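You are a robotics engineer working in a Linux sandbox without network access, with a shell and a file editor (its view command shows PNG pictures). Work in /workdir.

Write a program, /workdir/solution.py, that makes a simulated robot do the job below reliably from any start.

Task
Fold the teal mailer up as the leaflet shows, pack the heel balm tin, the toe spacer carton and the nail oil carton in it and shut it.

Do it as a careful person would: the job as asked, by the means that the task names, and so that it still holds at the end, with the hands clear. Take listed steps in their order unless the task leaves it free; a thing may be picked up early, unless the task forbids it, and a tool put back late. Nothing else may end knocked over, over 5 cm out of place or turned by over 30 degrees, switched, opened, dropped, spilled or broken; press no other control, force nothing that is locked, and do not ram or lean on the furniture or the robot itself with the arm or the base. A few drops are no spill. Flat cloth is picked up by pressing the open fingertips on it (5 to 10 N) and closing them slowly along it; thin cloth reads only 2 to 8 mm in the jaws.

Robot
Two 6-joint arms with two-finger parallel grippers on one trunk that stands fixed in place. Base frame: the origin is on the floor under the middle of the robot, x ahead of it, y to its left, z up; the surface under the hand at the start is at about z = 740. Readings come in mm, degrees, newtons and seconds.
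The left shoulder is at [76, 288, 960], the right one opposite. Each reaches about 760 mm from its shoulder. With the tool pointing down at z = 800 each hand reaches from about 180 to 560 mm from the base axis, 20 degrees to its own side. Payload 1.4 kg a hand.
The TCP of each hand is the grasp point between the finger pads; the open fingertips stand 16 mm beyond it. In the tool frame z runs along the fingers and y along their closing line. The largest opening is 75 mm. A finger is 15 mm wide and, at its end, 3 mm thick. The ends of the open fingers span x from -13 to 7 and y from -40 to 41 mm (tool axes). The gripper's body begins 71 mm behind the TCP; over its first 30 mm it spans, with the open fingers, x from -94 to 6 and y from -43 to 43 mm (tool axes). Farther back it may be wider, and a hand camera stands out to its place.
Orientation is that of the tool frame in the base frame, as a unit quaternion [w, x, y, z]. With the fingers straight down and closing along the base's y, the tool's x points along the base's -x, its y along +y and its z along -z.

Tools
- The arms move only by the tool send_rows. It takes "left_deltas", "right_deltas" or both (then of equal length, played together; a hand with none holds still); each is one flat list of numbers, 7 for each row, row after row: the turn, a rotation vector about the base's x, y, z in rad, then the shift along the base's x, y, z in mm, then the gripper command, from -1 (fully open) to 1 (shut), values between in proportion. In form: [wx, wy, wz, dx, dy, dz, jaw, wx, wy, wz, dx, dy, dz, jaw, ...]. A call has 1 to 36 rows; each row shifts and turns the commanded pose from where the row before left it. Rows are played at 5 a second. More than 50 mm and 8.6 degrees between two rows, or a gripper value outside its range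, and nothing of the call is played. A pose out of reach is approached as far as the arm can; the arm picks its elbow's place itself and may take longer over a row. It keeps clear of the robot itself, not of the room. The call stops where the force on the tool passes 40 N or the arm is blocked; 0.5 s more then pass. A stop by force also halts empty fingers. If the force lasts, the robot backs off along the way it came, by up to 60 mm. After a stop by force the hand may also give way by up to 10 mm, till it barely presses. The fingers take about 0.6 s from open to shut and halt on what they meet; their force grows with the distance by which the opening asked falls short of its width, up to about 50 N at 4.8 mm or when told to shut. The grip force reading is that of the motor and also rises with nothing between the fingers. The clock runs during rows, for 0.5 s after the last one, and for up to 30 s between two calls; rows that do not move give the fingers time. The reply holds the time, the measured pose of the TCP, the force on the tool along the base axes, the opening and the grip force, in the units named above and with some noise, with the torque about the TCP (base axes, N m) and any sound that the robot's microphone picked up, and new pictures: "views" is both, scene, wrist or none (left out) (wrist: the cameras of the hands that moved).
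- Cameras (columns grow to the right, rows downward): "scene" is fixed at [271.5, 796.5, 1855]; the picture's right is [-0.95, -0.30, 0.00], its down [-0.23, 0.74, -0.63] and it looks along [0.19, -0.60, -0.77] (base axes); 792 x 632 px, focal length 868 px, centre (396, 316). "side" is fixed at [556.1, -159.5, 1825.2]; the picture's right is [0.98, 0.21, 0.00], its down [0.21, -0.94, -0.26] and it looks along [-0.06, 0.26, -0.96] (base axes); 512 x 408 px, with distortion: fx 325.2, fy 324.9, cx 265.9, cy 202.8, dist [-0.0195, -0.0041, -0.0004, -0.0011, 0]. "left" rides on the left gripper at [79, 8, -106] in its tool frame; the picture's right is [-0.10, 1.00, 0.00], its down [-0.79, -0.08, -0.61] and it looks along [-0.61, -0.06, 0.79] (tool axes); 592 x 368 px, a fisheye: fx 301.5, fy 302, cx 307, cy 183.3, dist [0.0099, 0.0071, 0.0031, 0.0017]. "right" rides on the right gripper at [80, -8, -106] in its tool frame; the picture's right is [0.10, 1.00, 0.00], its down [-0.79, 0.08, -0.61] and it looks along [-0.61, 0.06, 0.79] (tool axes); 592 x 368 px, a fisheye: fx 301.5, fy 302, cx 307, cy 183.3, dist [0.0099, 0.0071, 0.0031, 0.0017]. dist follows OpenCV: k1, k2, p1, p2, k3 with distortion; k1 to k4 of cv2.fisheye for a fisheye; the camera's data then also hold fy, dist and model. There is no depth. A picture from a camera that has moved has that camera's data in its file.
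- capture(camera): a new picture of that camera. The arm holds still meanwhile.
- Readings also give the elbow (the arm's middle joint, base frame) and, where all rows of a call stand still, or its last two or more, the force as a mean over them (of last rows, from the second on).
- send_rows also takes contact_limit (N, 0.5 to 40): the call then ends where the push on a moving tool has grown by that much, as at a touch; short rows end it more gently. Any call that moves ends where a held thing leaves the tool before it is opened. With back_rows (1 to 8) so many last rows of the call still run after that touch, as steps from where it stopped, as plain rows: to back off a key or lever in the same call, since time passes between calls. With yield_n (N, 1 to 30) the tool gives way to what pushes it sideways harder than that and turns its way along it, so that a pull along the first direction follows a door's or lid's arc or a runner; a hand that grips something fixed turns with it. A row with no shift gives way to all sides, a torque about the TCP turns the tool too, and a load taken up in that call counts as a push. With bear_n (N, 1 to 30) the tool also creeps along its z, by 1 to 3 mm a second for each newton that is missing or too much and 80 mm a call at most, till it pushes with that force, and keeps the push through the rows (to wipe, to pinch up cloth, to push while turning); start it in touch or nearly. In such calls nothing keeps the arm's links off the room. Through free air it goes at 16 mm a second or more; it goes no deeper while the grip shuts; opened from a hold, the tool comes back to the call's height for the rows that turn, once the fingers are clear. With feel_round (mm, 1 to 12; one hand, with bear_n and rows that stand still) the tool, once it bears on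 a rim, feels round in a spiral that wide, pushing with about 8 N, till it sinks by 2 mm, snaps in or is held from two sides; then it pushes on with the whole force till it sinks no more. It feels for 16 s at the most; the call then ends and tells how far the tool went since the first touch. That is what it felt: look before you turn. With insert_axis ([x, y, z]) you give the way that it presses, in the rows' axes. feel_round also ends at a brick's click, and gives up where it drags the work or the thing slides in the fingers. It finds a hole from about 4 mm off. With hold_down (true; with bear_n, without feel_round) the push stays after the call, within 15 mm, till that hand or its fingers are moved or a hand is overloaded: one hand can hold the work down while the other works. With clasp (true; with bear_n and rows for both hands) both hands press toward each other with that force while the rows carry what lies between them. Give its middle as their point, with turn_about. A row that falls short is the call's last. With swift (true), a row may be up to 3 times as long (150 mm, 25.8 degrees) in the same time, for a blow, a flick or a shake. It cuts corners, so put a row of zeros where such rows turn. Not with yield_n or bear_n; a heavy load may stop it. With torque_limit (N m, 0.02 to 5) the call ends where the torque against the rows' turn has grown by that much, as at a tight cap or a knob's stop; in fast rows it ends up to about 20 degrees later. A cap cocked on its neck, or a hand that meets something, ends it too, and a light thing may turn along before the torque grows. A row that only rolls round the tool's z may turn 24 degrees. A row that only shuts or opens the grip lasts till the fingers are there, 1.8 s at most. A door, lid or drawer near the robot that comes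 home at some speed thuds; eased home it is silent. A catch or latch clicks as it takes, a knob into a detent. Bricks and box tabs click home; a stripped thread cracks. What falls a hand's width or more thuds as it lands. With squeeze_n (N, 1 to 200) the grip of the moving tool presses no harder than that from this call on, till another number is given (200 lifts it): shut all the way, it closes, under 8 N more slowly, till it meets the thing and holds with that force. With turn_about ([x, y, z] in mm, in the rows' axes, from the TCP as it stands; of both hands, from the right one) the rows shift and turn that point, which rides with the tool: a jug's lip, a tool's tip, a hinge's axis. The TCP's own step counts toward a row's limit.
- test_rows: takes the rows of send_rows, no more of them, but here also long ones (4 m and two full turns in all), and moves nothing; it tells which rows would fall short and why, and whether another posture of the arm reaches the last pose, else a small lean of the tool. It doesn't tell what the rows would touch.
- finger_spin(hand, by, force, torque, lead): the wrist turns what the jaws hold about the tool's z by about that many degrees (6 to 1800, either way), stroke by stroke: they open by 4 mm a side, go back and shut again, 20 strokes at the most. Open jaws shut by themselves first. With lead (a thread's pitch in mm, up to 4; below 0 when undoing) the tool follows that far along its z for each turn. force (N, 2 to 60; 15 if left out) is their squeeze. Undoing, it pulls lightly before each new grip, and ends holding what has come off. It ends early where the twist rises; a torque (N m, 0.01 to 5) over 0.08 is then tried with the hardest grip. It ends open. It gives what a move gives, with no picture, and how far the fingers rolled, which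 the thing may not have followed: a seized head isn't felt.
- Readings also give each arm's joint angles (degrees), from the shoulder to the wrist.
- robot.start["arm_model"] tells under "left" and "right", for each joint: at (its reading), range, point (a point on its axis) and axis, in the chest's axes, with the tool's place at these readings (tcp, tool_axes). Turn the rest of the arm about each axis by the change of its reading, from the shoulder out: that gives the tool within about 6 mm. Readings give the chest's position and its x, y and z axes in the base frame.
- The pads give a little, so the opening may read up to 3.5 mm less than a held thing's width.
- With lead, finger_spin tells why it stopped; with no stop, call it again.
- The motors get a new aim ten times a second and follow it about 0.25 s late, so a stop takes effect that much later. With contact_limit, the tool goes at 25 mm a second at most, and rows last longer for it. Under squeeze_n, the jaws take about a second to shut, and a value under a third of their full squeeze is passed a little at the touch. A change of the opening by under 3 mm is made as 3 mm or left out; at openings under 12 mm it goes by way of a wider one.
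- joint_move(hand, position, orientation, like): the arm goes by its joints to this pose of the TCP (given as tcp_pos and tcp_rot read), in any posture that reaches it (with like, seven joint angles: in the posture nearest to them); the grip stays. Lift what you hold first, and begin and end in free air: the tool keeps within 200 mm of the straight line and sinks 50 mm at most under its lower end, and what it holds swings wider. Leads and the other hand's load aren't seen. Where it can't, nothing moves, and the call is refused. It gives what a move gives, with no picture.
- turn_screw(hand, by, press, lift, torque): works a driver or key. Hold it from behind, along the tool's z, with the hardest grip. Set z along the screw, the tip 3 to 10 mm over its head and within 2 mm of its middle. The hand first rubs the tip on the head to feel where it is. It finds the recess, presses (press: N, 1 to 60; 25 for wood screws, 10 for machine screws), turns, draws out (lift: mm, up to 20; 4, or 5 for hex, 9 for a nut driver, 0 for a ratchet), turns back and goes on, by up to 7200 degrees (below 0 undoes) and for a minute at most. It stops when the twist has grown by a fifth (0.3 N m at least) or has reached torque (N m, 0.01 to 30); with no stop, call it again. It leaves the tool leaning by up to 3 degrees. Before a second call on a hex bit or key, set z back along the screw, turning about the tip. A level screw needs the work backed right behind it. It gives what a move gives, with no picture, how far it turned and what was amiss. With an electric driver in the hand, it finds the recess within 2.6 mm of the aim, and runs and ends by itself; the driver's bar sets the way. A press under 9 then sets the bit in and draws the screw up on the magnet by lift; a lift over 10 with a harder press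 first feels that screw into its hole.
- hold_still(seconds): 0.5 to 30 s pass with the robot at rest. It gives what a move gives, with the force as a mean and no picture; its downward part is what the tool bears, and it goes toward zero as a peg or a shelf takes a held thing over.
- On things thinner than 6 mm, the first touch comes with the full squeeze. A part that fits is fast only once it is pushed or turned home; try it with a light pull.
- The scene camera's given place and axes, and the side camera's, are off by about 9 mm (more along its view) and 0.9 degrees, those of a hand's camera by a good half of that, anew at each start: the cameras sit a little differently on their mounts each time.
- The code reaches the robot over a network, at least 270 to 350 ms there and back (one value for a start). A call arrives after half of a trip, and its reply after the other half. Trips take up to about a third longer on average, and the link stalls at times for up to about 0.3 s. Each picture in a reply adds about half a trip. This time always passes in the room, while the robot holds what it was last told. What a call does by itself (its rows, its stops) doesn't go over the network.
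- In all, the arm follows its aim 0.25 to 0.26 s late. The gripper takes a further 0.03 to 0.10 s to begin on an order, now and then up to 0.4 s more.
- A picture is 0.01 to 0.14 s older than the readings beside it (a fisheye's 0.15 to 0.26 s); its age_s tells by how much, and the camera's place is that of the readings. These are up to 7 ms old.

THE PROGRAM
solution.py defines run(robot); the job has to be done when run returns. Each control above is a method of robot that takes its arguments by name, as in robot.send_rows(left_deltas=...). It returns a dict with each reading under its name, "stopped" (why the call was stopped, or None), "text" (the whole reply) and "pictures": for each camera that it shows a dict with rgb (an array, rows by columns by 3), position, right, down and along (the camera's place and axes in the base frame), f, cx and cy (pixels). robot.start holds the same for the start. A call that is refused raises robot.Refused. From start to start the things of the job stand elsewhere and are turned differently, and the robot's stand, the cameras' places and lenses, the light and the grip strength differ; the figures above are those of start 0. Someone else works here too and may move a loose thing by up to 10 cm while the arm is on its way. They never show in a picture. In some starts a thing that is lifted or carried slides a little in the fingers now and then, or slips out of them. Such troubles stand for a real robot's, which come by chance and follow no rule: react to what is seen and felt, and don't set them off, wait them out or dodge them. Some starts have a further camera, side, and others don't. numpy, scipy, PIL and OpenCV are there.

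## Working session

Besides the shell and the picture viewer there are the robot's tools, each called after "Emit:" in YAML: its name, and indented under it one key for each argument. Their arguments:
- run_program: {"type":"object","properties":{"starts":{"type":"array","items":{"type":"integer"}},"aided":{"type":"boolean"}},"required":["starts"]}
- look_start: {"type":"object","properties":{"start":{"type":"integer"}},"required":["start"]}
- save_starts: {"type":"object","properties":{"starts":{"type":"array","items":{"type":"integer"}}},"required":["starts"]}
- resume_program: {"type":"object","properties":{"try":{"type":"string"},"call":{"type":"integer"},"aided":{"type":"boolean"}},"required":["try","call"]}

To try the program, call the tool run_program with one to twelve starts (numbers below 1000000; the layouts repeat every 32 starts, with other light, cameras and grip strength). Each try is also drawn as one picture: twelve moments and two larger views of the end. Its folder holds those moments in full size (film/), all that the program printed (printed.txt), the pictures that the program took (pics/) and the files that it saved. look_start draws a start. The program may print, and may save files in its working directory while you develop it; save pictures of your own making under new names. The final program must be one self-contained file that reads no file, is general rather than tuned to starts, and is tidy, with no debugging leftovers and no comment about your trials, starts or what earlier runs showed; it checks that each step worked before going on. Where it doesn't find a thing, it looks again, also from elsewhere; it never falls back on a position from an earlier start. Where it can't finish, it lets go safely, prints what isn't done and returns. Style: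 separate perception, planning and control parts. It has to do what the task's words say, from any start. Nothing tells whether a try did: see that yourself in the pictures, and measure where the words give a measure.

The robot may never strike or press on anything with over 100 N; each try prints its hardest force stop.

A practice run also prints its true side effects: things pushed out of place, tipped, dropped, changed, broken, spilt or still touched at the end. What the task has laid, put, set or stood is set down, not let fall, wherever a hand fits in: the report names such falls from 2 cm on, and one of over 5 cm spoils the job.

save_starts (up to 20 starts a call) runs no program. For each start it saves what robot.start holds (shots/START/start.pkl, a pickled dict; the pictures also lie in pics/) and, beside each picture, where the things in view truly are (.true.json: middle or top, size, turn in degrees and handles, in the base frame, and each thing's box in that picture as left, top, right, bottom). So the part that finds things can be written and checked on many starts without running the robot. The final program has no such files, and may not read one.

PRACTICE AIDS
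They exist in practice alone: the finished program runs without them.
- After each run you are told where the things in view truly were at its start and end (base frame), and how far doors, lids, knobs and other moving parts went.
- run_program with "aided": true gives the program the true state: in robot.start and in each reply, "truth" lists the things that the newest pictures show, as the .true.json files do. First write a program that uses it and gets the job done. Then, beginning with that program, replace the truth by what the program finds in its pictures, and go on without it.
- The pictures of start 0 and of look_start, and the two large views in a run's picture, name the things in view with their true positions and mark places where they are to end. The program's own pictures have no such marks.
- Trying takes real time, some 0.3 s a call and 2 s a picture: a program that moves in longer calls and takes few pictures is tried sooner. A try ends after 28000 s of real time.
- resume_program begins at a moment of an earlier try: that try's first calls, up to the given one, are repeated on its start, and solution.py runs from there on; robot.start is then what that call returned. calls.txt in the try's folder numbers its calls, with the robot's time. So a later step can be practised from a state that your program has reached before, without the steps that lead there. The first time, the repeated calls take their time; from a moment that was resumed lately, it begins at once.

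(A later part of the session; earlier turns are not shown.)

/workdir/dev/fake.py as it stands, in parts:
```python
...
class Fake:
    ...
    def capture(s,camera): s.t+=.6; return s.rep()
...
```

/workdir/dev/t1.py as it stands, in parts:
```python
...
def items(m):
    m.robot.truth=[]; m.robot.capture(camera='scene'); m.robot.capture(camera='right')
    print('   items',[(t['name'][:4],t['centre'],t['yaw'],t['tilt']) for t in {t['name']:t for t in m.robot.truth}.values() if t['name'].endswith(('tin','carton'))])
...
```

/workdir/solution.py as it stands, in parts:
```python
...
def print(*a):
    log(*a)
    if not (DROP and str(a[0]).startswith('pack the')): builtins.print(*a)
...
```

View /workdir/v/a.png

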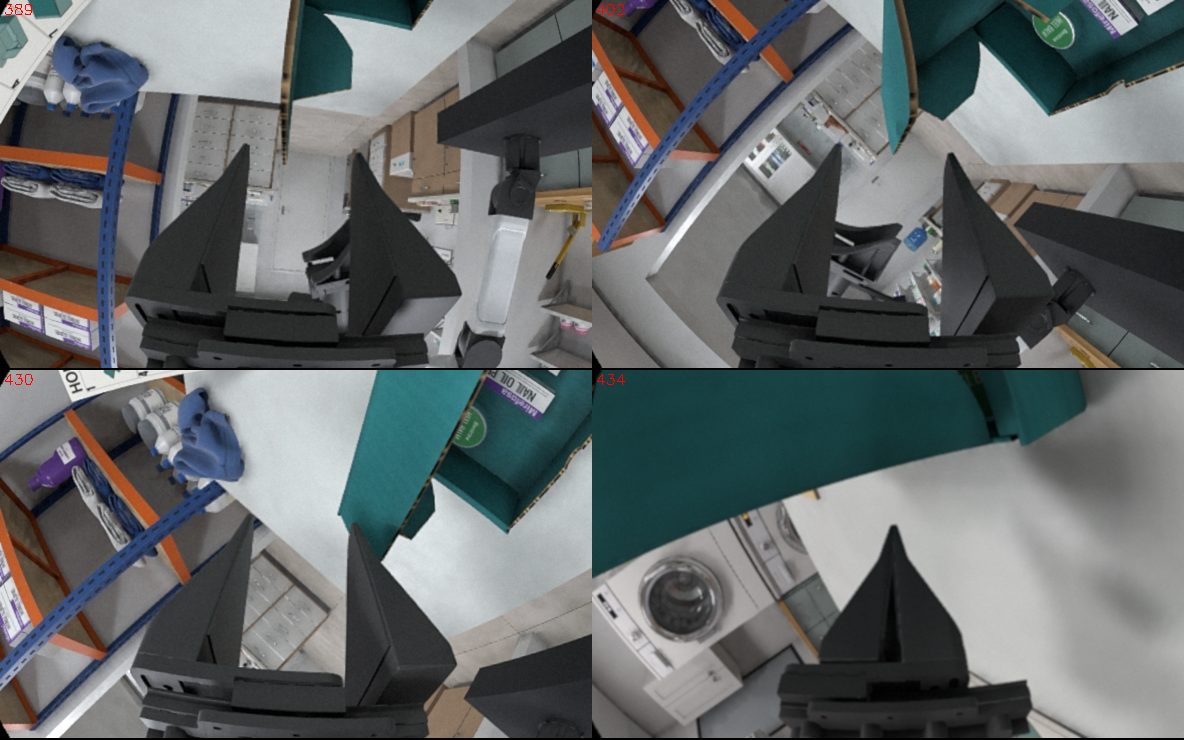

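```bash
cd /workdir && cat > dev/peek.py <<'P'
def run(robot):
    T={}
    for cam in ('scene','left','right'):
        for t in robot.capture(camera=cam).get('truth',[]): T[t['name']]=t
    print({k.replace('teal mailer ',''):(t.get('now') if 'now' in t else (t['centre'],t['yaw'],t.get('tilt'))) for k,t in T.items() if k=='teal mailer' or any(w in k for w in('lid','tuck','front wall','back wall'))})
    print({k:v for k,v in robot.start.items() if k.endswith(('pos','force','width'))})
P
cp dev/peek.py solution.py
```

```text
(no output)
```

Emit:
resume_program:
  try: "090_start222"
  call: 408
  aided: true

```text
start 222: the program ran to its end; ended at 918 s after 3 calls; force stops 0; side effects: parcel back is still touched; picture: runs/092_start222/film.png
truly, at the start (base frame, mm): teal mailer middle [438.0, 176.0, 741.0], turned -108.0 degrees; heel balm tin middle [495.0, -271.0, 756.0], turned 81.0 degrees; teal mailer inside top [442.0, 175.0, 743.0], turned -108.0 degrees; toe spacer carton middle [415.0, -266.0, 756.0], turned 87.0 degrees; nail oil carton middle [340.0, -261.0, 757.0], turned 92.0 degrees; teal mailer right front ear middle [312.0, 82.0, 741.0], turned to -0.0 degrees (shut 90.0, open 0.0); order board middle [418.0, -266.0, 744.0], turned 86.0 degrees; teal mailer right wall top middle [387.0, 14.0, 741.0], turned to 0.0 degrees (shut 90.0, open 0.0); teal mailer right outer wall middle [397.0, 48.0, 741.0], turned to 0.0 degrees (shut 90.0, open 0.0); teal mailer right inner wall middle [376.0, -18.0, 741.0], turned to 0.0 degrees (shut 90.0, open 0.0); teal mailer front wall middle [349.0, 204.0, 741.0], turned to 0.0 degrees (shut 90.0, open 0.0); teal mailer right back ear middle [487.0, 27.0, 741.0], turned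 to 0.0 degrees (shut 90.0, open 0.0); teal mailer back wall middle [527.0, 148.0, 741.0], turned to -0.0 degrees (shut 90.0, open 0.0); teal mailer left front ear middle [389.0, 325.0, 741.0], turned to -0.0 degrees (shut 90.0, open 0.0); teal mailer right lid wing middle [580.0, 10.0, 741.0], turned to 0.0 degrees (shut 90.0, open 0.0); teal mailer left outer wall middle [478.0, 305.0, 741.0], turned to 0.0 degrees (shut 90.0, open 0.0)
truly, at the end (base frame, mm): teal mailer middle [381.0, 86.0, 741.0], turned -83.0 degrees; heel balm tin middle [409.0, 148.0, 752.0], turned 96.0 degrees; teal mailer inside top [385.0, 86.0, 743.0], turned -83.0 degrees; toe spacer carton middle [410.0, 31.0, 751.0], turned -173.0 degrees; nail oil carton middle [400.0, 81.0, 752.0], turned 7.0 degrees; teal mailer back wall middle [442.0, 93.0, 773.0], turned to 91.1 degrees (shut 90.0, open 0.0); teal mailer front wall middle [321.0, 78.0, 773.0], turned to 90.6 degrees (shut 90.0, open 0.0); teal mailer lid middle [439.0, 93.0, 864.0], turned to 0.7 degrees (shut 90.0, open 0.0); teal mailer left back ear middle [402.0, 189.0, 771.0], turned to 89.6 degrees (shut 90.0, open 0.0); teal mailer left inner wall middle [369.0, 181.0, 774.0], turned to 93.6 degrees (shut 90.0, open 0.0); teal mailer right wall top middle [394.0, -14.0, 805.0], turned to 86.9 degrees (shut 90.0, open 0.0); teal mailer left wall top middle [369.0, 185.0, 805.0], turned to 85.7 degrees (shut 90.0, open 0.0); teal mailer left lid wing middle [404.0, 181.0, 865.0], turned to 89.5 degrees (shut 90.0, open 0.0); teal mailer left outer wall middle [368.0, 188.0, 773.0], turned to 89.6 degrees (shut 90.0, open 0.0); teal mailer right lid wing middle [428.0, -1.0, 865.0], turned to 90.6 degrees (shut 90.0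, open 0.0); teal mailer right inner wall middle [394.0, -10.0, 774.0], turned to 92.5 degrees (shut 90.0, open 0.0)
truly, parts that move: teal mailer right front ear turns from 90 (shut) to 0 (open) degrees: -0 at the start, -12.3 to 167.6 on the way, 89.6 at the end; teal mailer right wall top turns from 90 (shut) to 0 (open) degrees: 0 at the start, 0 to 98.1 on the way, 86.9 at the end; teal mailer right outer wall turns from 90 (shut) to 0 (open) degrees: 0 at the start, 0 to 90.4 on the way, 89.6 at the end; teal mailer right inner wall turns from 90 (shut) to 0 (open) degrees: 0 at the start, 0 to 110.6 on the way, 92.5 at the end; teal mailer front wall turns from 90 (shut) to 0 (open) degrees: 0 at the start, 0 to 143.7 on the way, 90.6 at the end; teal mailer right back ear turns from 90 (shut) to 0 (open) degrees: 0 at the start, -69.1 to 156.3 on the way, 89.5 at the end; teal mailer back wall turns from 90 (shut) to 0 (open) degrees: -0 at the start, -0 to 160.7 on the way, 91.1 at the end; teal mailer left front ear turns from 90 (shut) to 0 (open) degrees: -0 at the start, -12.3 to 165.4 on the way, 89.6 at the end
{'teal mailer': ([381.0, 86.0, 741.0], -83.0, 0), 'back wall': 91.1, 'front wall': 90.6, 'lid': 0.7, 'left lid wing': 89.5, 'right lid wing': 90.6}
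{'left_tcp_pos': [446.9, 117.8, 790.4], 'left_force': [-2.2, 0.9, -0.8], 'left_width': 0.0, 'left_grasp_force': 38.8, 'right_tcp_pos': [356.4, 99.1, 844.9], 'right_force': [-0.1, -2.6, -0.5], 'right_width': 34.1, 'right_grasp_force': 0.0}
```

```bash
cd /workdir && ls runs/092_start222/pics | tail -6; python3 - <<'P'
import cv2,glob,numpy as np
fs=sorted(glob.glob('runs/092_start222/pics/*.png'))[-3:]
def sc(f): return cv2.resize(cv2.imread(f)[190:410,170:440],None,fx=368/220,fy=368/220,interpolation=cv2.INTER_CUBIC)
a=np.hstack([sc('runs/090_start222/pics/429_scene.png'),sc('runs/090_start222/pics/433_scene.png'),sc(fs[0])])
b=np.hstack([cv2.imread(f) for f in fs[1:]])
b=cv2.copyMakeBorder(b,0,0,0,a.shape[1]-b.shape[1],0)
cv2.imwrite('v/a.png',np.vstack([a,b]))
P
grep -n "^class Fork" -A28 src/55_moves.py
```

```text
462_scene.json
462_scene.png
463_left.json
463_left.png
464_right.json
464_right.png
30:class Fork:
31-    """The two fingers astride a panel's free edge, closing across its crease.
32-
33-    The outer finger is the one beyond the edge.  `camera` (1 or -1) is the side
34-    of the hand's camera and `lean` the hand's lean along the crease, toward it.
35-    """
36-
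37-    def __init__(self, name, camera, lean, along):
38-        panel = PANELS[INDEX[name]]
39-        self.name, self.azimuth, self.camera, self.lean = name, panel.inward, camera, lean
40-        self.inward = heading(panel.inward)
41-        self.crease = panel.crease + along * panel.axis + CARD / 2 * Z
42-        self.length = ((panel.crease - panel.corners) @ self.inward).max()
43-
44-    def axes(self, tilt):
45-        """The hand leans outward, over the free edge, by tilt."""
46-        return (rz(self.azimuth) @ ry(-tilt) @ rx(-self.camera * self.lean)
47-                @ rz(180. + 90. * self.camera) @ DOWN)
48-
49-    def outer(self, opening):
50-        return vec(.5 + 6.5 * np.tanh(self.lean / 5.), -self.camera * opening / 2, 16.)
51-
52-    def inner(self, opening):
53-        return self.outer(-opening)
54-
55-    def ray(self, angle):
56-        return sin(angle) * Z - cos(angle) * self.inward
57-
58-    def on_panel(self, angle, radius):
```

View /workdir/v/a.png

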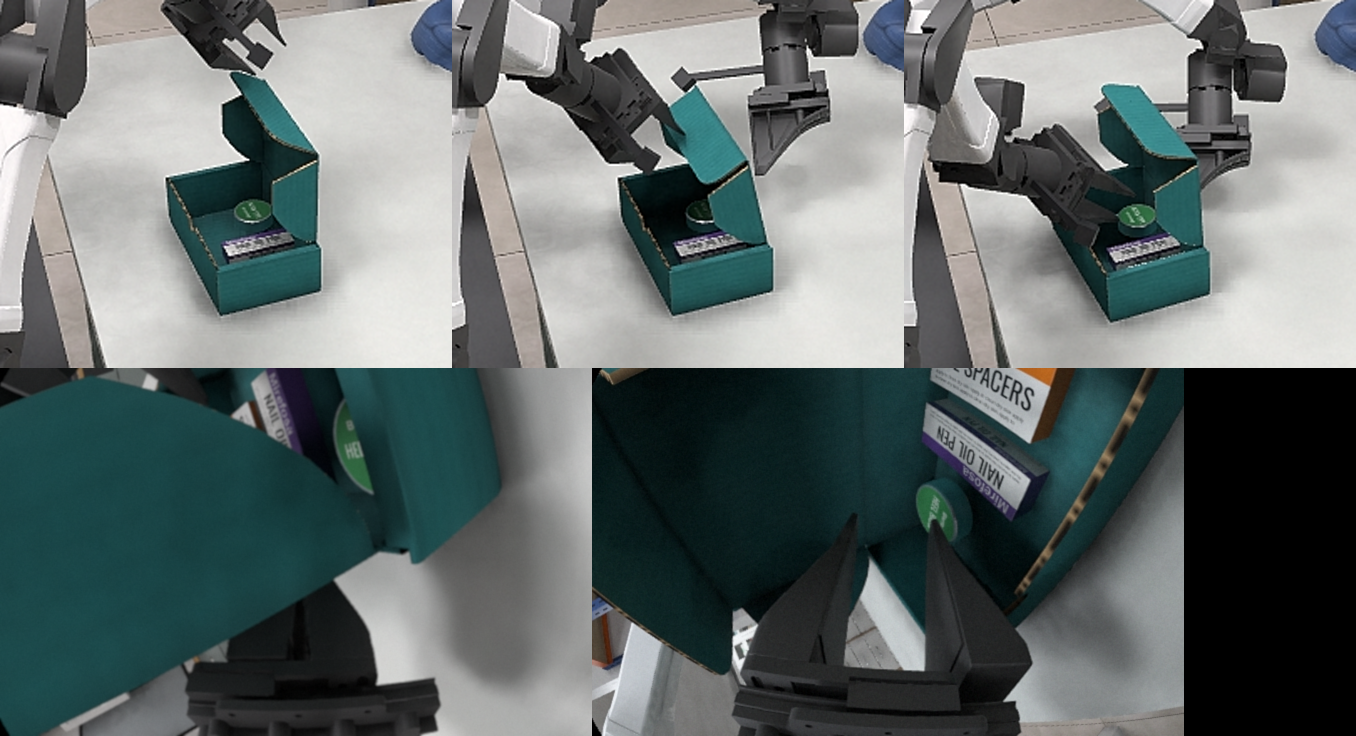

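```bash
cd /workdir && ls && wc -l src/* && cat src/70_job*
```

```text
dev
final.sh
final_070.py
final_089.py
last.sh
mk.sh
pics
runs
seq.sh
shots
solution.py
src
src_ctx11
src_ctx12
src_ctx14a
src_ctx14b
src_ctx15a
src_ctx16a
src_ctx17a
src_ctx18a
src_ctx19a
src_ctx19b
src_ctx7
src_ctx8
src_ctx9
start0
tab.py
v
   100 src/10_geom.py
   116 src/20_arm.py
   147 src/30_mailer.py
   265 src/40_sight.py
   133 src/42_sight2.py
   163 src/44_things.py
   350 src/50_plan.py
    69 src/52_places.py
   471 src/55_moves.py
   227 src/56_moves2.py
   307 src/60_control.py
   350 src/70_job.py
     7 src/90_main.py
  2705 total
# ======================================================================
# The job: which step is due, and whether it has worked
# ======================================================================

LOOKOUTS = [vec(swing, *arm, 90, 0) for arm in ((5, 90, 82), (25, 65, 70)) for swing in (10, 45, -20)]
UPRIGHT, SQUARE_WING, BENT_TUCK = 72., 79., 46.
REACH = 670.


def sweep_postures(*values):
    return dict(zip(fold_front_ear.limits, values))


class Job:
    def __init__(self, hands):
        self.m, self.box = hands, hands.box
        self.tin = Item('heel balm tin', 'green', (50, 50, 17), 10.)
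        self.toe = Item('toe spacer carton', 'orange', (76, 42, 17), 8.)
        self.nail = Item('nail oil carton', 'purple', (84, 30, 18), 8.)
        self.items, self.board = (self.tin, self.toe, self.nail), Item('board', 'wood', (240, 130, 8))
        self.floorplan, self.board_home, self.stowed, self.count = None, None, {}, collections.Counter()
        self.for_packing, self.in_reserve = FOR_THE_LID, OUT_OF_THE_WAY

    def steps(self):
        """The leaflet's steps: name, the test whether it is done, and what brings it nearer."""
        def folded(name, angle):
            return lambda: self.box[name] > angle

        yield 'find the things', lambda: self.floorplan is not None, self.survey
        yield 'fold up the front wall', folded('front', UPRIGHT), self.front_wall
        yield 'fold up the back wall', self.back_stands, self.back_wall
        for side in (1, -1):
            yield f'fold in the {FLANK[side]} ears', partial(self.ears_in, side), partial(self.side_wall, side)
        for side in (-1, 1):
            yield f'lock the {FLANK[side]} side wall', partial(self.locked, side), partial(self.side_wall, side)
        for item in self.items:
            yield f'pack the {item.name}', partial(self.packed, item), partial(self.pack, item)
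        for side in (1, -1):
            yield f'bend the {FLANK[side]} wing', folded(FLANK[side] + ' wing', SQUARE_WING), partial(self.wing, side)
        yield 'bend the tuck', folded('tuck', BENT_TUCK), self.tuck
        yield 'shut the lid', self.is_shut, self.lid

    def work(self):
        """Goes through the steps in their order; gives the names of those that are not done."""
        steps = list(self.steps())
        for number, (name, done, advance) in enumerate(steps):
            for _ in range(16):
                if done():
                    break
                try:
                    advance()
                    self.stand_back()
                except Trouble as trouble:
                    print(f'{name}: {trouble}')
                    self.recover()
            if not done():
                self.give_up()
                return [step[0] for step in steps[number:]]
        return []

    def give_up(self):
        """Lays back what the right hand carries, and takes both hands away."""
        load = self.m.load
        try:
            if load:
                set_down(self.m, load.item.bottom * Z, 70., load.flip, frame=load.item.place)
        except Trouble as trouble:
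            print(f'laying back the {load.item.name}: {trouble}')
        self.recover()

    def stand_back(self):
        """Parks the free hands and looks at the mailer, if need be also from elsewhere."""
        free = [hand for hand in SIDE if hand not in self.m.grips]
        for q in [PARK] + LOOKOUTS[:1]:
            for hand in free:
                self.m.park(hand, q)
            if self.m.observe(*SIDE):
                for item, place in self.stowed.items():
                    item.place = self.box.absolute(place)
                return
        raise Trouble('the mailer is not seen')

    def recover(self):
        """Takes both hands off the mailer and looks at it."""
        m = self.m
        for _ in range(3):
            try:
                m.relax()
                for hand in sorted(SIDE, key=lambda h: h in m.grips):
                    m.withdraw(hand)
                return self.stand_back()
            except Trouble as trouble:
                print(f'letting go: {trouble}')
                m.observe(*SIDE)

    def attempt(self, move, options, least):
        """Makes a move in the best way near one of the options, if that leaves enough room."""
        choice, room = tune(self.m, move, options)
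        if room >= least:
            move(self.m, **choice)
        return room >= least

    def perform(self, move, *options, **fixed):
        if not self.attempt(move, [{**option, **fixed} for option in options or [{}]], -25.):
            raise Trouble('there is no room to ' + move.__name__.replace('_', ' '))

    def harder(self, name, first, step, last):
        """A value that grows each time the same fold has to be made again."""
        self.count[name] += 1
        return min(first + step * (self.count[name] - 1), last)

    # Finding things

    def survey(self):
        m = self.m
        self.stand_back()
        for item in self.items:
            if not self.locate(item):
                raise Trouble(f'the {item.name} is not seen')
        middle = np.mean([item.place[:2] for item in self.items], 0)
        self.find_board([(*spot, item.place[2] + 90.)
                         for item in (self.toe, self.nail) for spot in (middle, item.place[:2])])
        self.board_home = self.board.place
        near = table_edge(m.pictures, m.sight.mean, self.box.place[0] - 50.)
        self.floorplan = Floorplan(near, max(np.vstack(self.box.outlines())[:, 0].max() + 25., 700.))

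    def find_board(self, seeds):
        self.board.place, _ = find_thing(self.m.pictures, self.m.sight.mean, self.board, seeds, 25.)
        self.m.blocks = [self.board, *self.items]

    def spot(self, item):
        """Searches the latest pictures for an item; tells whether they show it."""
        pictures, state = self.m.pictures, self.m.sight.mean
        seeds = [(*spot, 0.) for spot in strongest_spots(pictures, state, item.colour, item.top, 32, 3, FARTHEST)]
        place, agreement, roll = max(((*find_thing(pictures, state, item.laid(roll, item.bottom), seeds, 20.), roll)
                                      for roll in range(0, 360, 90 if item.handled else 360)), key=lambda fit: fit[1])
        if agreement >= .2:
            self.note(item, place, roll)
        return agreement >= .2

    def note(self, item, place, roll):
        item.place = place
        self.stowed.pop(item, None)
        if self.box.locked and self.box.holds(item):
            self.stowed[item] = self.box.relative(place)
        on_board = self.floorplan is None or self.board.gap(frame_of(place)[1]) == 0.
        item.lay(roll, CARD if item in self.stowed else self.board.top * on_board)

    def inspect(self, item):
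        """Looks from close by at where an item is thought to lie; tells whether it is seen."""
        spot = self.box.absolute(.7 * Y * self.box.relative(item.place)) if self.box.holds(item) else item.place
        if not self.attempt(hover, [dict(spot=spot, swing=swing) for swing in (0, 50, -50)], -10.):
            return False
        self.m.observe('right')
        self.m.park('right')
        return self.spot(item)

    def locate(self, item, closely=False):
        """Looks for an item, if need be also from elsewhere; tells whether it is seen."""
        if self.spot(item) and not closely or closely and self.inspect(item):
            return True
        for q in LOOKOUTS:
            self.m.park('right', q)
            self.m.observe('right')
            if self.spot(item) and (not closely or self.inspect(item)):
                return True
        return False

    # Moving and holding the mailer

    def bring(self, station, exactly=False):
        """Slides the mailer toward the best place for a station; tells whether it did."""
        fuss = .5 if exactly else (.5 if self.m.grips else 1.2) * (1. + .25 * self.count[station])
        goal = self.floorplan.better_place(self.m, station, fuss)
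        if goal is None or (np.abs(goal - self.box.place) < fuss * vec(8., 8., 3.)).all():
            return False
        self.count[station] += 1
        route = self.floorplan.route(self.m, goal)
        for hand in list(self.m.grips):
            if not self.attempt(slide, [dict(hand=hand, route=route)], -8.):
                self.free(hand)
            return True
        for count, least in ((8, 4.), (6, 4.), (4, 4.), (3, -10.)):
            options = [dict(hand=hand, camera=camera, along=along, route=route[:count])
                       for along in (0, -55, 55) for camera in (1, -1) for hand in SIDE]
            if self.attempt(carry, options, least):
                return True
        return False

    def free(self, *hands):
        for hand in hands:
            release(self.m, hand)
            self.m.park(hand)

    # The folds

    def front_wall(self):
        if self.box['front'] < 14.:
            level = (3.2, 4.2, 2.2)[(self.count['pry'] - self.count['drag']) % 3]
            options = [dict(hand=hand, camera=camera, along=along, level=level)
                       for hand in SIDE for camera in (1, -1) for along in (-50, 50)]
            self.count['pry'] += 1
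            if not self.attempt(pry_up, options, -3. * self.count['drag']):
                self.drag()
        elif not self.bring(FOR_END_WALLS):
            self.perform(set_front_wall, hand='left', camera=1, angle=self.harder('front', 150., 5., 160.))

    def drag(self):
        _, y, yaw = self.box.place
        self.count['drag'] += 1
        goal = self.floorplan.better_place(self.m, Station((405, np.clip(y, 60, 260), yaw), (20, 80, .1)), -1.)
        self.perform(drag_blank, *(dict(hand=hand, camera=camera) for camera in (180, 90, 270) for hand in SIDE),
                     route=self.floorplan.route(self.m, goal))

    def back_stands(self):
        tries = self.count['back']
        return self.box['back'] > max(86.5 - 2. * tries, UPRIGHT) and (self.box['lid'] < 10. or tries > 5)

    def back_wall(self):
        if 'right' not in self.m.grips:
            if self.bring(FOR_END_WALLS):
                return
            self.perform(pin_for_lid, lean_u=-30. if self.box['lid'] > 10. else -38.)
        if self.box['back'] + .6 * self.box['lid'] < 10.:
            return self.perform(lift_lid, gently=self.harder('lift', 5.5, 1., 10.))
        self.perform(set_back_wall, angle=self.harder('back', 157., 3., 163.))

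    def open_ears(self, side):
        return [end for end in ('front', 'back') if self.box[f'{FLANK[side]} {end} ear'] < UPRIGHT]

    def ears_in(self, side):
        return not self.open_ears(side)

    def locked(self, side):
        return FLANK[side] + ' outer' in self.box.locked

    def side_wall(self, side):
        hand, holder = FLANK[side], FLANK[-side]
        rolled = self.box[hand + ' top'] + self.box[hand + ' inner']
        if self.m.clicks and self.box[hand + ' outer'] > 75. and rolled > 160.:
            self.m.clicks = 0
            return note_locked(self.box, side)
        self.free(hand)
        if (side < 0 or holder not in self.m.grips) and self.bring(FOR_SIDE_WALLS):
            return
        if holder not in self.m.grips:
            self.perform(hold, hand=holder, camera=-side, lean=30., along=-side * 63., tilt=11.)
        raised = self.box[hand + ' outer'] > 25.
        if not raised and self.open_ears(side):
            for end in self.open_ears(side):
                self.perform({'front': fold_front_ear, 'back': fold_back_ear}[end], side=side,
                             angle=self.harder((end, side), 159., 5., 169.))
        elif self.box['back'] < (86. if raised else 80.) - self.count['stand']:
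            self.perform(stand_back_wall, side=side, push=self.harder('stand', 3.5, 1., 6.))
        else:
            self.perform(roll_side_wall if raised else raise_side_wall, side=side)

    def packed(self, item):
        """Whether an item lies in the mailer, clear of where the tuck and the wings will go."""
        if item not in self.stowed:
            return False
        u, v, yaw = self.stowed[item]
        extent = item.half if item.round else np.abs(rz(yaw)[:2, :2]) @ item.half
        return (u - extent[0] > -55. and abs(v) + extent[1] < 86.) or self.count[item] > 1

    def slot(self, item):
        """Where along the mailer an item has most room."""
        def room(v):
            spot = frame_of(self.box.absolute(v * Y))[1]
            return min((other.gap(spot) for other in self.stowed if other is not item), default=0.)

        return max(np.arange(53., -54., -1.), key=room)

    def pack(self, item):
        m = self.m
        if m.grips:
            return self.bring(self.for_packing) or self.free(*SIDE)
        if not m.load and not self.ready_to_take(item):
            return
        v, facings = self.slot(item), (-90, -135, 180) if item.round else (180,)
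        self.count[item] += self.stowed.pop(item, None) is not None
        item.handled = True
        if m.load:
            self.perform(put_in, *(dict(facing=facing) for facing in facings), v=v)
        else:
            self.perform(pack, *(dict(flip=flip, facing=facing, lean=lean) for facing in facings
                                 for lean in ((20, 38) if item.round else (38,)) for flip in item.flips),
                         item=item, v=v)
        item.place = self.box.absolute(v * Y)
        item.lay(item.roll, CARD)
        m.blocks = [self.board, *self.items]
        self.stand_back()
        self.spot(item)

    def ready_to_take(self, item):
        """Finds an item and makes room for taking it; tells whether it is to be taken now."""
        if not self.locate(item, item.handled):
            if not self.box.holds(item):
                raise Trouble(f'the {item.name} is not seen')
            print(f'the {item.name} left the hand over the mailer and is seen nowhere: it may not be packed')
            self.note(item, self.box.absolute(self.slot(item) * Y), 0)
        for other in self.items[self.items.index(item) + 1:]:
            self.spot(other)
        self.find_board([self.board.place])
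        return not (self.packed(item) or self.bring(self.for_packing) or self.draw_near(item) or self.make_way(item))

    def draw_near(self, item):
        """Draws the board nearer, but never far out of its place, if an item is out of reach; tells whether it did."""
        drawn = np.linalg.norm((self.board.place - self.board_home)[:2])
        if np.linalg.norm((item.place - shoulder('right'))[:2]) + drawn < REACH or drawn > 27.:
            return False
        self.count['board'] += 1
        options = [dict(board=self.board, distance=46. - drawn)]
        return self.count['board'] < 5 and self.attempt(draw_board, options, -10.)

    def make_way(self, item):
        """Slides the mailer to the other place for packing if it is in the way of taking an item."""
        room = room_to_take(self.m, item, self.box.place)
        if room >= 10. or room > room_to_take(self.m, item, self.in_reserve.ideal) - 2.:
            return False
        self.for_packing, self.in_reserve = self.in_reserve, self.for_packing
        return self.bring(self.for_packing, exactly=True)

    def perform_on_lid(self, move, **choice):
        """Makes a move at the lid, or first slides the mailer to where there is room for it."""
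        if self.bring(FOR_THE_LID):
            return
        if not self.attempt(move, [choice], 0.):
            if self.bring(FOR_THE_LID, exactly=True):
                return
            self.perform(move, choice)
        self.count[move, choice['side']] += 1

    def wing(self, side):
        postures = sweep_postures(*{1: (3, 33, 220, -53, -15, 249), -1: (-1, 46, 144, -53, 27, 257)}[side])
        self.perform_on_lid(fold_wing, **postures, side=side, camera=-side,
                            angle=min(169. + 3. * self.count[fold_wing, side], 175.))

    def tuck(self):
        self.perform_on_lid(fold_tuck, side=-1, camera=-1, angle=min(115. + 6. * self.count[fold_tuck, -1], 127.))

    def lid(self):
        if self.box['lid'] < 68.:
            self.perform_on_lid(lead_tuck_in, side=-1, camera=-1)
        else:
            self.perform(press_lid, dict(hand='right'), dict(hand='left'))
            self.count['press'] += 1

    def is_shut(self):
        return self.count['press'] > 0 and self.box['lid'] > 79. and self.box['tuck'] > 75.
```

```bash
cd /workdir && cat src/56_moves2*
```

```text
class Load:
    """An item between the right hand's fingers; `flip` is the camera's azimuth in the item's frame."""

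    def __init__(self, item, flip, lean, tilt):
        self.item, self.flip, self.lean, self.tilt = item, flip, lean, tilt
        self.width = 2 * item.half[1]

    def way(self, spot, azimuth, more_lean=0., more_tilt=0., **more):
        """The waypoint at which the lowest corner of the fingertips is level with a spot between them."""
        lean, tilt = self.lean + more_lean, self.tilt + more_tilt
        return Way(spot + .5 * self.width * abs(sin(tilt)) * Z, leaning(azimuth, lean, tilt),
                   vec(7. * np.tanh(self.lean / 5.), 0., 16.), **more)


@tunable(lean=(-15, -12, 45), swing=(-100, 0, 100), distance=(230, 270, 360))
def hover(m, spot, lean, swing, distance):
    """Holds the right hand's camera over a spot on the table, with the open fingers beside it in the picture."""
    x, y, _ = shoulder('right') - spot
    R = leaning(np.degrees(np.arctan2(y, x)) + swing, lean, 0.)
    m.reach('right', Way(R @ (TIP - LENS - distance * ry(-14.) @ Z), R, TIP, OPEN, frame=spot * (X + Y)))


def descend(m, *stages):
    """Goes down stage by stage, so that a hand that is caught on something does not wind up and then strike."""
    for ways in stages:
        m.check_down('right', 'the right hand', 12.)
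        m.move('right', *ways)


@tunable(lean=(34, 38, 46), tilt=(-9, 0, 9), skew=(-16, 0, 16))
def pick_up(m, item, flip, lean, tilt, skew):
    """Takes a carton off its middle, so that it will lie farther back in the mailer than the fingers can go."""
    load, spot = Load(item, flip, lean, tilt), 9. * (not item.disc) * heading(flip)
    turn, origin = frame_of(item.place)
    sides = origin + (spot + np.outer((.5, -.5), load.width * heading(flip + 90.))) @ turn.T
    others = [block for block in m.blocks if block is not item]
    gap = min([33.] + [block.gap(sides).min() for block in others if block.top > item.bottom])
    spare = max(gap - 3., 8.)

    def gripping(height, **more):
        return load.way(spot + height * Z, flip + skew, frame=item.place, **more)

    m.reach('right', gripping(item.top + 45., opening=min(load.width + 30. + .5 * abs(skew), OPEN)))
    m.look_at(item)
    m.blocks = others
    descend(m, [gripping(item.top + 12., opening=min(load.width + spare + .5 * abs(skew), OPEN), step=12.)],
            [gripping(item.bottom + 2., step=6.), Way(opening=load.width + min(spare, 12.), rows=2)], [TOUCH_DOWN])
    m.move('right', Way(opening=load.width, shut=True), still=6, squeeze=item.squeeze)
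    held = m.width('right', load.width)
    load.width = min(item.size[1:], key=lambda width: abs(width - held))
    m.check_grip('right', load.width - 5., load.width + 5.)
    m.load = load
    m.move('right', Way(force=NO_FORCE), gripping(item.bottom + 20., step=8.), gripping(item.top + 45.))
    m.check_grip('right', load.width / 2, OPEN)


def room_to_take(m, item, place):
    """The room that there would be for taking an item, if the mailer stood at a place."""
    trial = Rehearsal(m)
    trial.box.place = place
    return tune(trial, pick_up, [dict(item=item, flip=flip) for flip in item.flips])[1]


def set_down(m, spot, rise, *axes, frame=None):
    load = m.load

    def over(height, **more):
        return load.way(spot + height * Z, *axes, frame=frame, **more)

    m.reach('right', over(rise, shut=True))
    if frame is None:
        m.look('right')
    m.check_grip('right', load.width / 2, OPEN)
    descend(m, [over(rise - 10.), over(55., step=15.)], [over(25., step=15.)], [over(2., step=6.), TOUCH_DOWN])
    m.load = None
    m.move('right', Way(force=-Z, opening=load.width + 8., shut=False, rows=3), over(25., force=NO_FORCE, step=8.),
           over(rise))


@tunable(u=(-9, -4, 2), shift=(-3, 0, 3), swing=(-12, 0, 12), more_lean=(-12, -4, 12), more_tilt=(-15, 0, 15))
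def put_in(m, v, facing, u, shift, swing, more_lean, more_tilt):
    """Sets the load down on the mailer's base, with the camera toward the azimuth `facing`."""
    set_down(m, vec(u, v + shift, CARD), 95., facing + swing, more_lean, more_tilt)


@tunable(**dict(pick_up.limits, lean=(-15, 38, 49)), **put_in.limits)
def pack(m, item, flip, lean, tilt, skew, **placing):
    pick_up(m, item, flip, lean, tilt, skew)
    put_in(m, **placing)


@tunable(lean=(0, 20, 42), swing=(-40, 0, 40))
def draw_board(m, board, distance, lean, swing):
    """Draws the board toward the right shoulder, with the shut fingertips on a bare spot of it."""
    turn, origin = frame_of(board.place)
    home = unit((shoulder('right') - origin) * (X + Y)) @ turn
    R = leaning(np.degrees(np.arctan2(home[1], home[0])) + swing, lean, 0.)
    spots = np.array(list(itertools.product(*np.linspace(16. - board.half, board.half - 16., 25).T, [board.top])))
    room = np.min([block.gap(origin + (spots - 5 * home) @ turn.T) for block in m.blocks if block is not board], 0)
    spot = spots[np.argmax(np.minimum(room, 22.) + .05 * spots @ home - .1 * np.abs(spots @ np.cross(home, Z)))]

    def touching(shift, **more):
        return Way(spot + shift, R, tip_corner(R, -Z), 0., frame=board.place, **more)

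    m.reach('right', touching(60 * Z))
    m.look_at(board)
    descend(m, [touching(25 * Z, step=12.)], [touching(-2 * Z, step=5.)],
            [Way(force=-12 * Z), touching(distance * home, force=6 * home - 12 * Z, step=5.), Way(rows=2)])
    m.push_home('right', turn @ home @ rz(m.box.place[2]))
    lift_off(m, 'right')


def clamping(m, name, spot, approach, camera, folds, **more):
    """The waypoint with a finger on each face of a panel, both pointing to an azimuth of the flat blank."""
    R, p = (part[INDEX[name]] for part in panel_frames(m.box.folded(folds).angles))
    y, z = camera * R[:, 2], R @ heading(approach)
    return Way(R @ vec(*spot, 0.) + p, np.c_[np.cross(y, z), y, z], TIP, folds=folds, **more)


def hold_tuck(m, side, camera, lean, along):
    """Clamps the upright tuck; gives the function for the waypoints that move it."""
    def holding(folds, **more):
        return clamping(m, 'tuck', (274., side * along), 180. + side * lean, side * camera, folds, **more)

    def as_it_stands():
        return Way(holding({}).at, holding({'lid': max(m.box['lid'] + m.box['tuck'], -3.), 'tuck': 0.}).R)

    hand, grip = FLANK[side], as_it_stands()
    m.reach(hand, Way(grip.at - 62 * grip.R[:, 2], grip.R, TIP, 50., touch={'tuck': ANYHOW, 'lid': ANYHOW}))
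    m.look(hand)
    grip = as_it_stands()
    m.move(hand, Way(grip.at - 50 * grip.R[:, 2], grip.R), Way(grip.at, step=12.), Way(opening=4., rows=4),
           Way(shut=True), still=2, squeeze=HARDEST_GRIP)
    m.check_grip(hand, .3, 9.)
    m.move(hand, holding({'lid': 0., 'tuck': 0.}, force=-6 * Z))
    return holding


@tunable(lean=(0, 50, 65), along=(25, 52, 68), **sweep_limits((1, 40, 200), (-53, 0, 252)))
def fold_wing(m, side, camera, lean, along, angle, **postures):
    """One hand holds the lid by its tuck, the other folds a wing so far over that it stays square."""
    hold_tuck(m, -side, camera, lean, along)
    spot = vec(196., side * 133.)
    sweep(m, side, FLANK[side] + ' wing', (spot, spot), 170., angle, postures, brace=.5)
    m.park(FLANK[side])
    open_and_leave(m, FLANK[-side])
    m.park(FLANK[-side])


@tunable(lean=(-20, 50, 60), along=(-30, -17, 50), lid=(-22, -22, -8))
def fold_tuck(m, side, camera, lean, along, lid, angle):
    """Turns the clamped tuck over while bearing down on the mailer through the lid."""
    hand, holding = FLANK[side], hold_tuck(m, side, camera, lean, along)
    m.move(hand, *(holding({'tuck': a, 'lid': lid * min(a / 30., 1.)}, force=-10 * Z)
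                   for a in np.linspace(0., angle, 9)), still=2)
    rest = rest_after(angle)
    m.move(hand, *(holding({'tuck': a, 'lid': lid * (a - rest) / (angle - rest)}, force=-8 * Z)
                   for a in np.linspace(angle, rest, 5)[1:]))
    open_and_leave(m, hand)


def crease_moment(angle, rest):
    """What it takes, in N mm, to hold the lid's or the tuck's crease at an angle."""
    return 25. + 3.9 * (angle - max(rest, rest_after(angle)))


@tunable(lean=(-15, 22, 35), along=(-45, 22, 45), first_tilt=(5, 40, 40), stop_u=(-10, 13, 25), stop_v=(0, 48, 50),
         stop_camera=(40, 159, 200))
def lead_tuck_in(m, side, camera, lean, along, first_tilt, stop_u, stop_v, stop_camera):
    """One finger leads the tuck into the mailer, which the other hand stops; the second follows on the lid."""
    hand, other = FLANK[side], FLANK[-side]
    fork, rest = Fork('front', camera, lean, 0.), m.box['tuck']

    def leading(lid, tuck, tilt, share=1., opening=46.):
        folds = {'lid': lid, 'tuck': tuck}
        box = m.box.folded(folds)
        spot, normal = box.on_panel('tuck', 276., along)
        arms = [spot - box.on_panel('lid', u, along)[0] for u in (124.7, 244.)]
        fx, fz = np.linalg.solve([(arm[2], -arm[0]) for arm in arms],
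                                 [-1.9 * crease_moment(lid, 0.), -crease_moment(tuck, rest)])
        return Way(spot - CARD / 2 * normal, fork.axes(tilt), fork.outer(opening), opening, folds=folds,
                   force=share * vec(fx, 0., fz), step=10.)

    def pressing(lid, tuck, tilt, opening, force):
        folds = {'lid': lid, 'tuck': tuck}
        spot, normal = m.box.folded(folds).on_panel('lid', 224., along)
        return Way(spot - CARD / 2 * normal, fork.axes(tilt), fork.inner(opening), opening, folds=folds,
                   force=force * normal, step=6.)

    first = leading(m.box['lid'], rest, first_tilt, 0.)
    m.reach(hand, Way(first.at + 35 * Z, first.R, first.point, first.opening, touch={'tuck': ANYHOW, 'lid': ANYHOW}))
    m.look(hand)
    lid, rest = m.box['lid'], m.box['tuck']
    m.move(hand, leading(lid, rest, first_tilt, 0.), leading(lid + .2 * (46. - lid), rest + 12., first_tilt),
           leading(lid + .55 * (46. - lid), rest + 20., (first_tilt + 40.) / 2), leading(46., rest + 26., 40.))
    R = posture(stop_u, -side * stop_v, -side * stop_camera)

    def stop():
        return m.box.on_panel('back', 110., along)[0] + CARD / 2 * X

    m.reach(other, Way(stop() + 25 * X + 30 * Z, R, tip_corner(R, -X), 0., touch={'back': FROM_OUTSIDE}))
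    m.look(other)
    m.move(other, Way(stop() + 20 * X), Way(stop() + 2 * X, step=6.))
    m.move(hand, leading(53., 102., 50.), leading(57., 118., 56.), brace=1.)
    m.move(hand, leading(64., 120., 57., opening=38.), leading(70., 114., 55., opening=34.), brace=1.)
    m.move(hand, pressing(74., 104., 35., 34., 3.), pressing(80., 98., 20., 45., 4.), brace=1.)
    m.move(other, Way(stop() + 25 * X + 30 * Z))
    m.move(hand, pressing(85., 94., 20., 45., 5.), still=1)
    lift_off(m, hand)


@tunable(v=(-45, 0, 45), lean_u=(-40, -10, 30), lean_v=(-40, 0, 40), camera=(60, 180, 300))
def press_lid(m, hand, v, lean_u, lean_v, camera):
    """Presses the lid down until it is level with the walls."""
    def pushing(lid, force):
        return fingertip_on(m, 'lid', 226., v, {'lid': lid, 'tuck': 180. - lid}, posture(lean_u, lean_v, camera),
                            force, step=6.)

    first = pushing(m.box['lid'], 0.)
    m.reach(hand, Way(first.at + 35 * Z, first.R, first.point, 0., touch={'lid': ANYHOW, 'tuck': ANYHOW}))
    m.look(hand)
    m.move(hand, pushing(m.box['lid'], 0.), pushing(90., 8.), still=2)
    m.push_home(hand, -Z, 24.)
    m.check_down(hand, 'the lid', 7.)
    lift_off(m, hand)
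```

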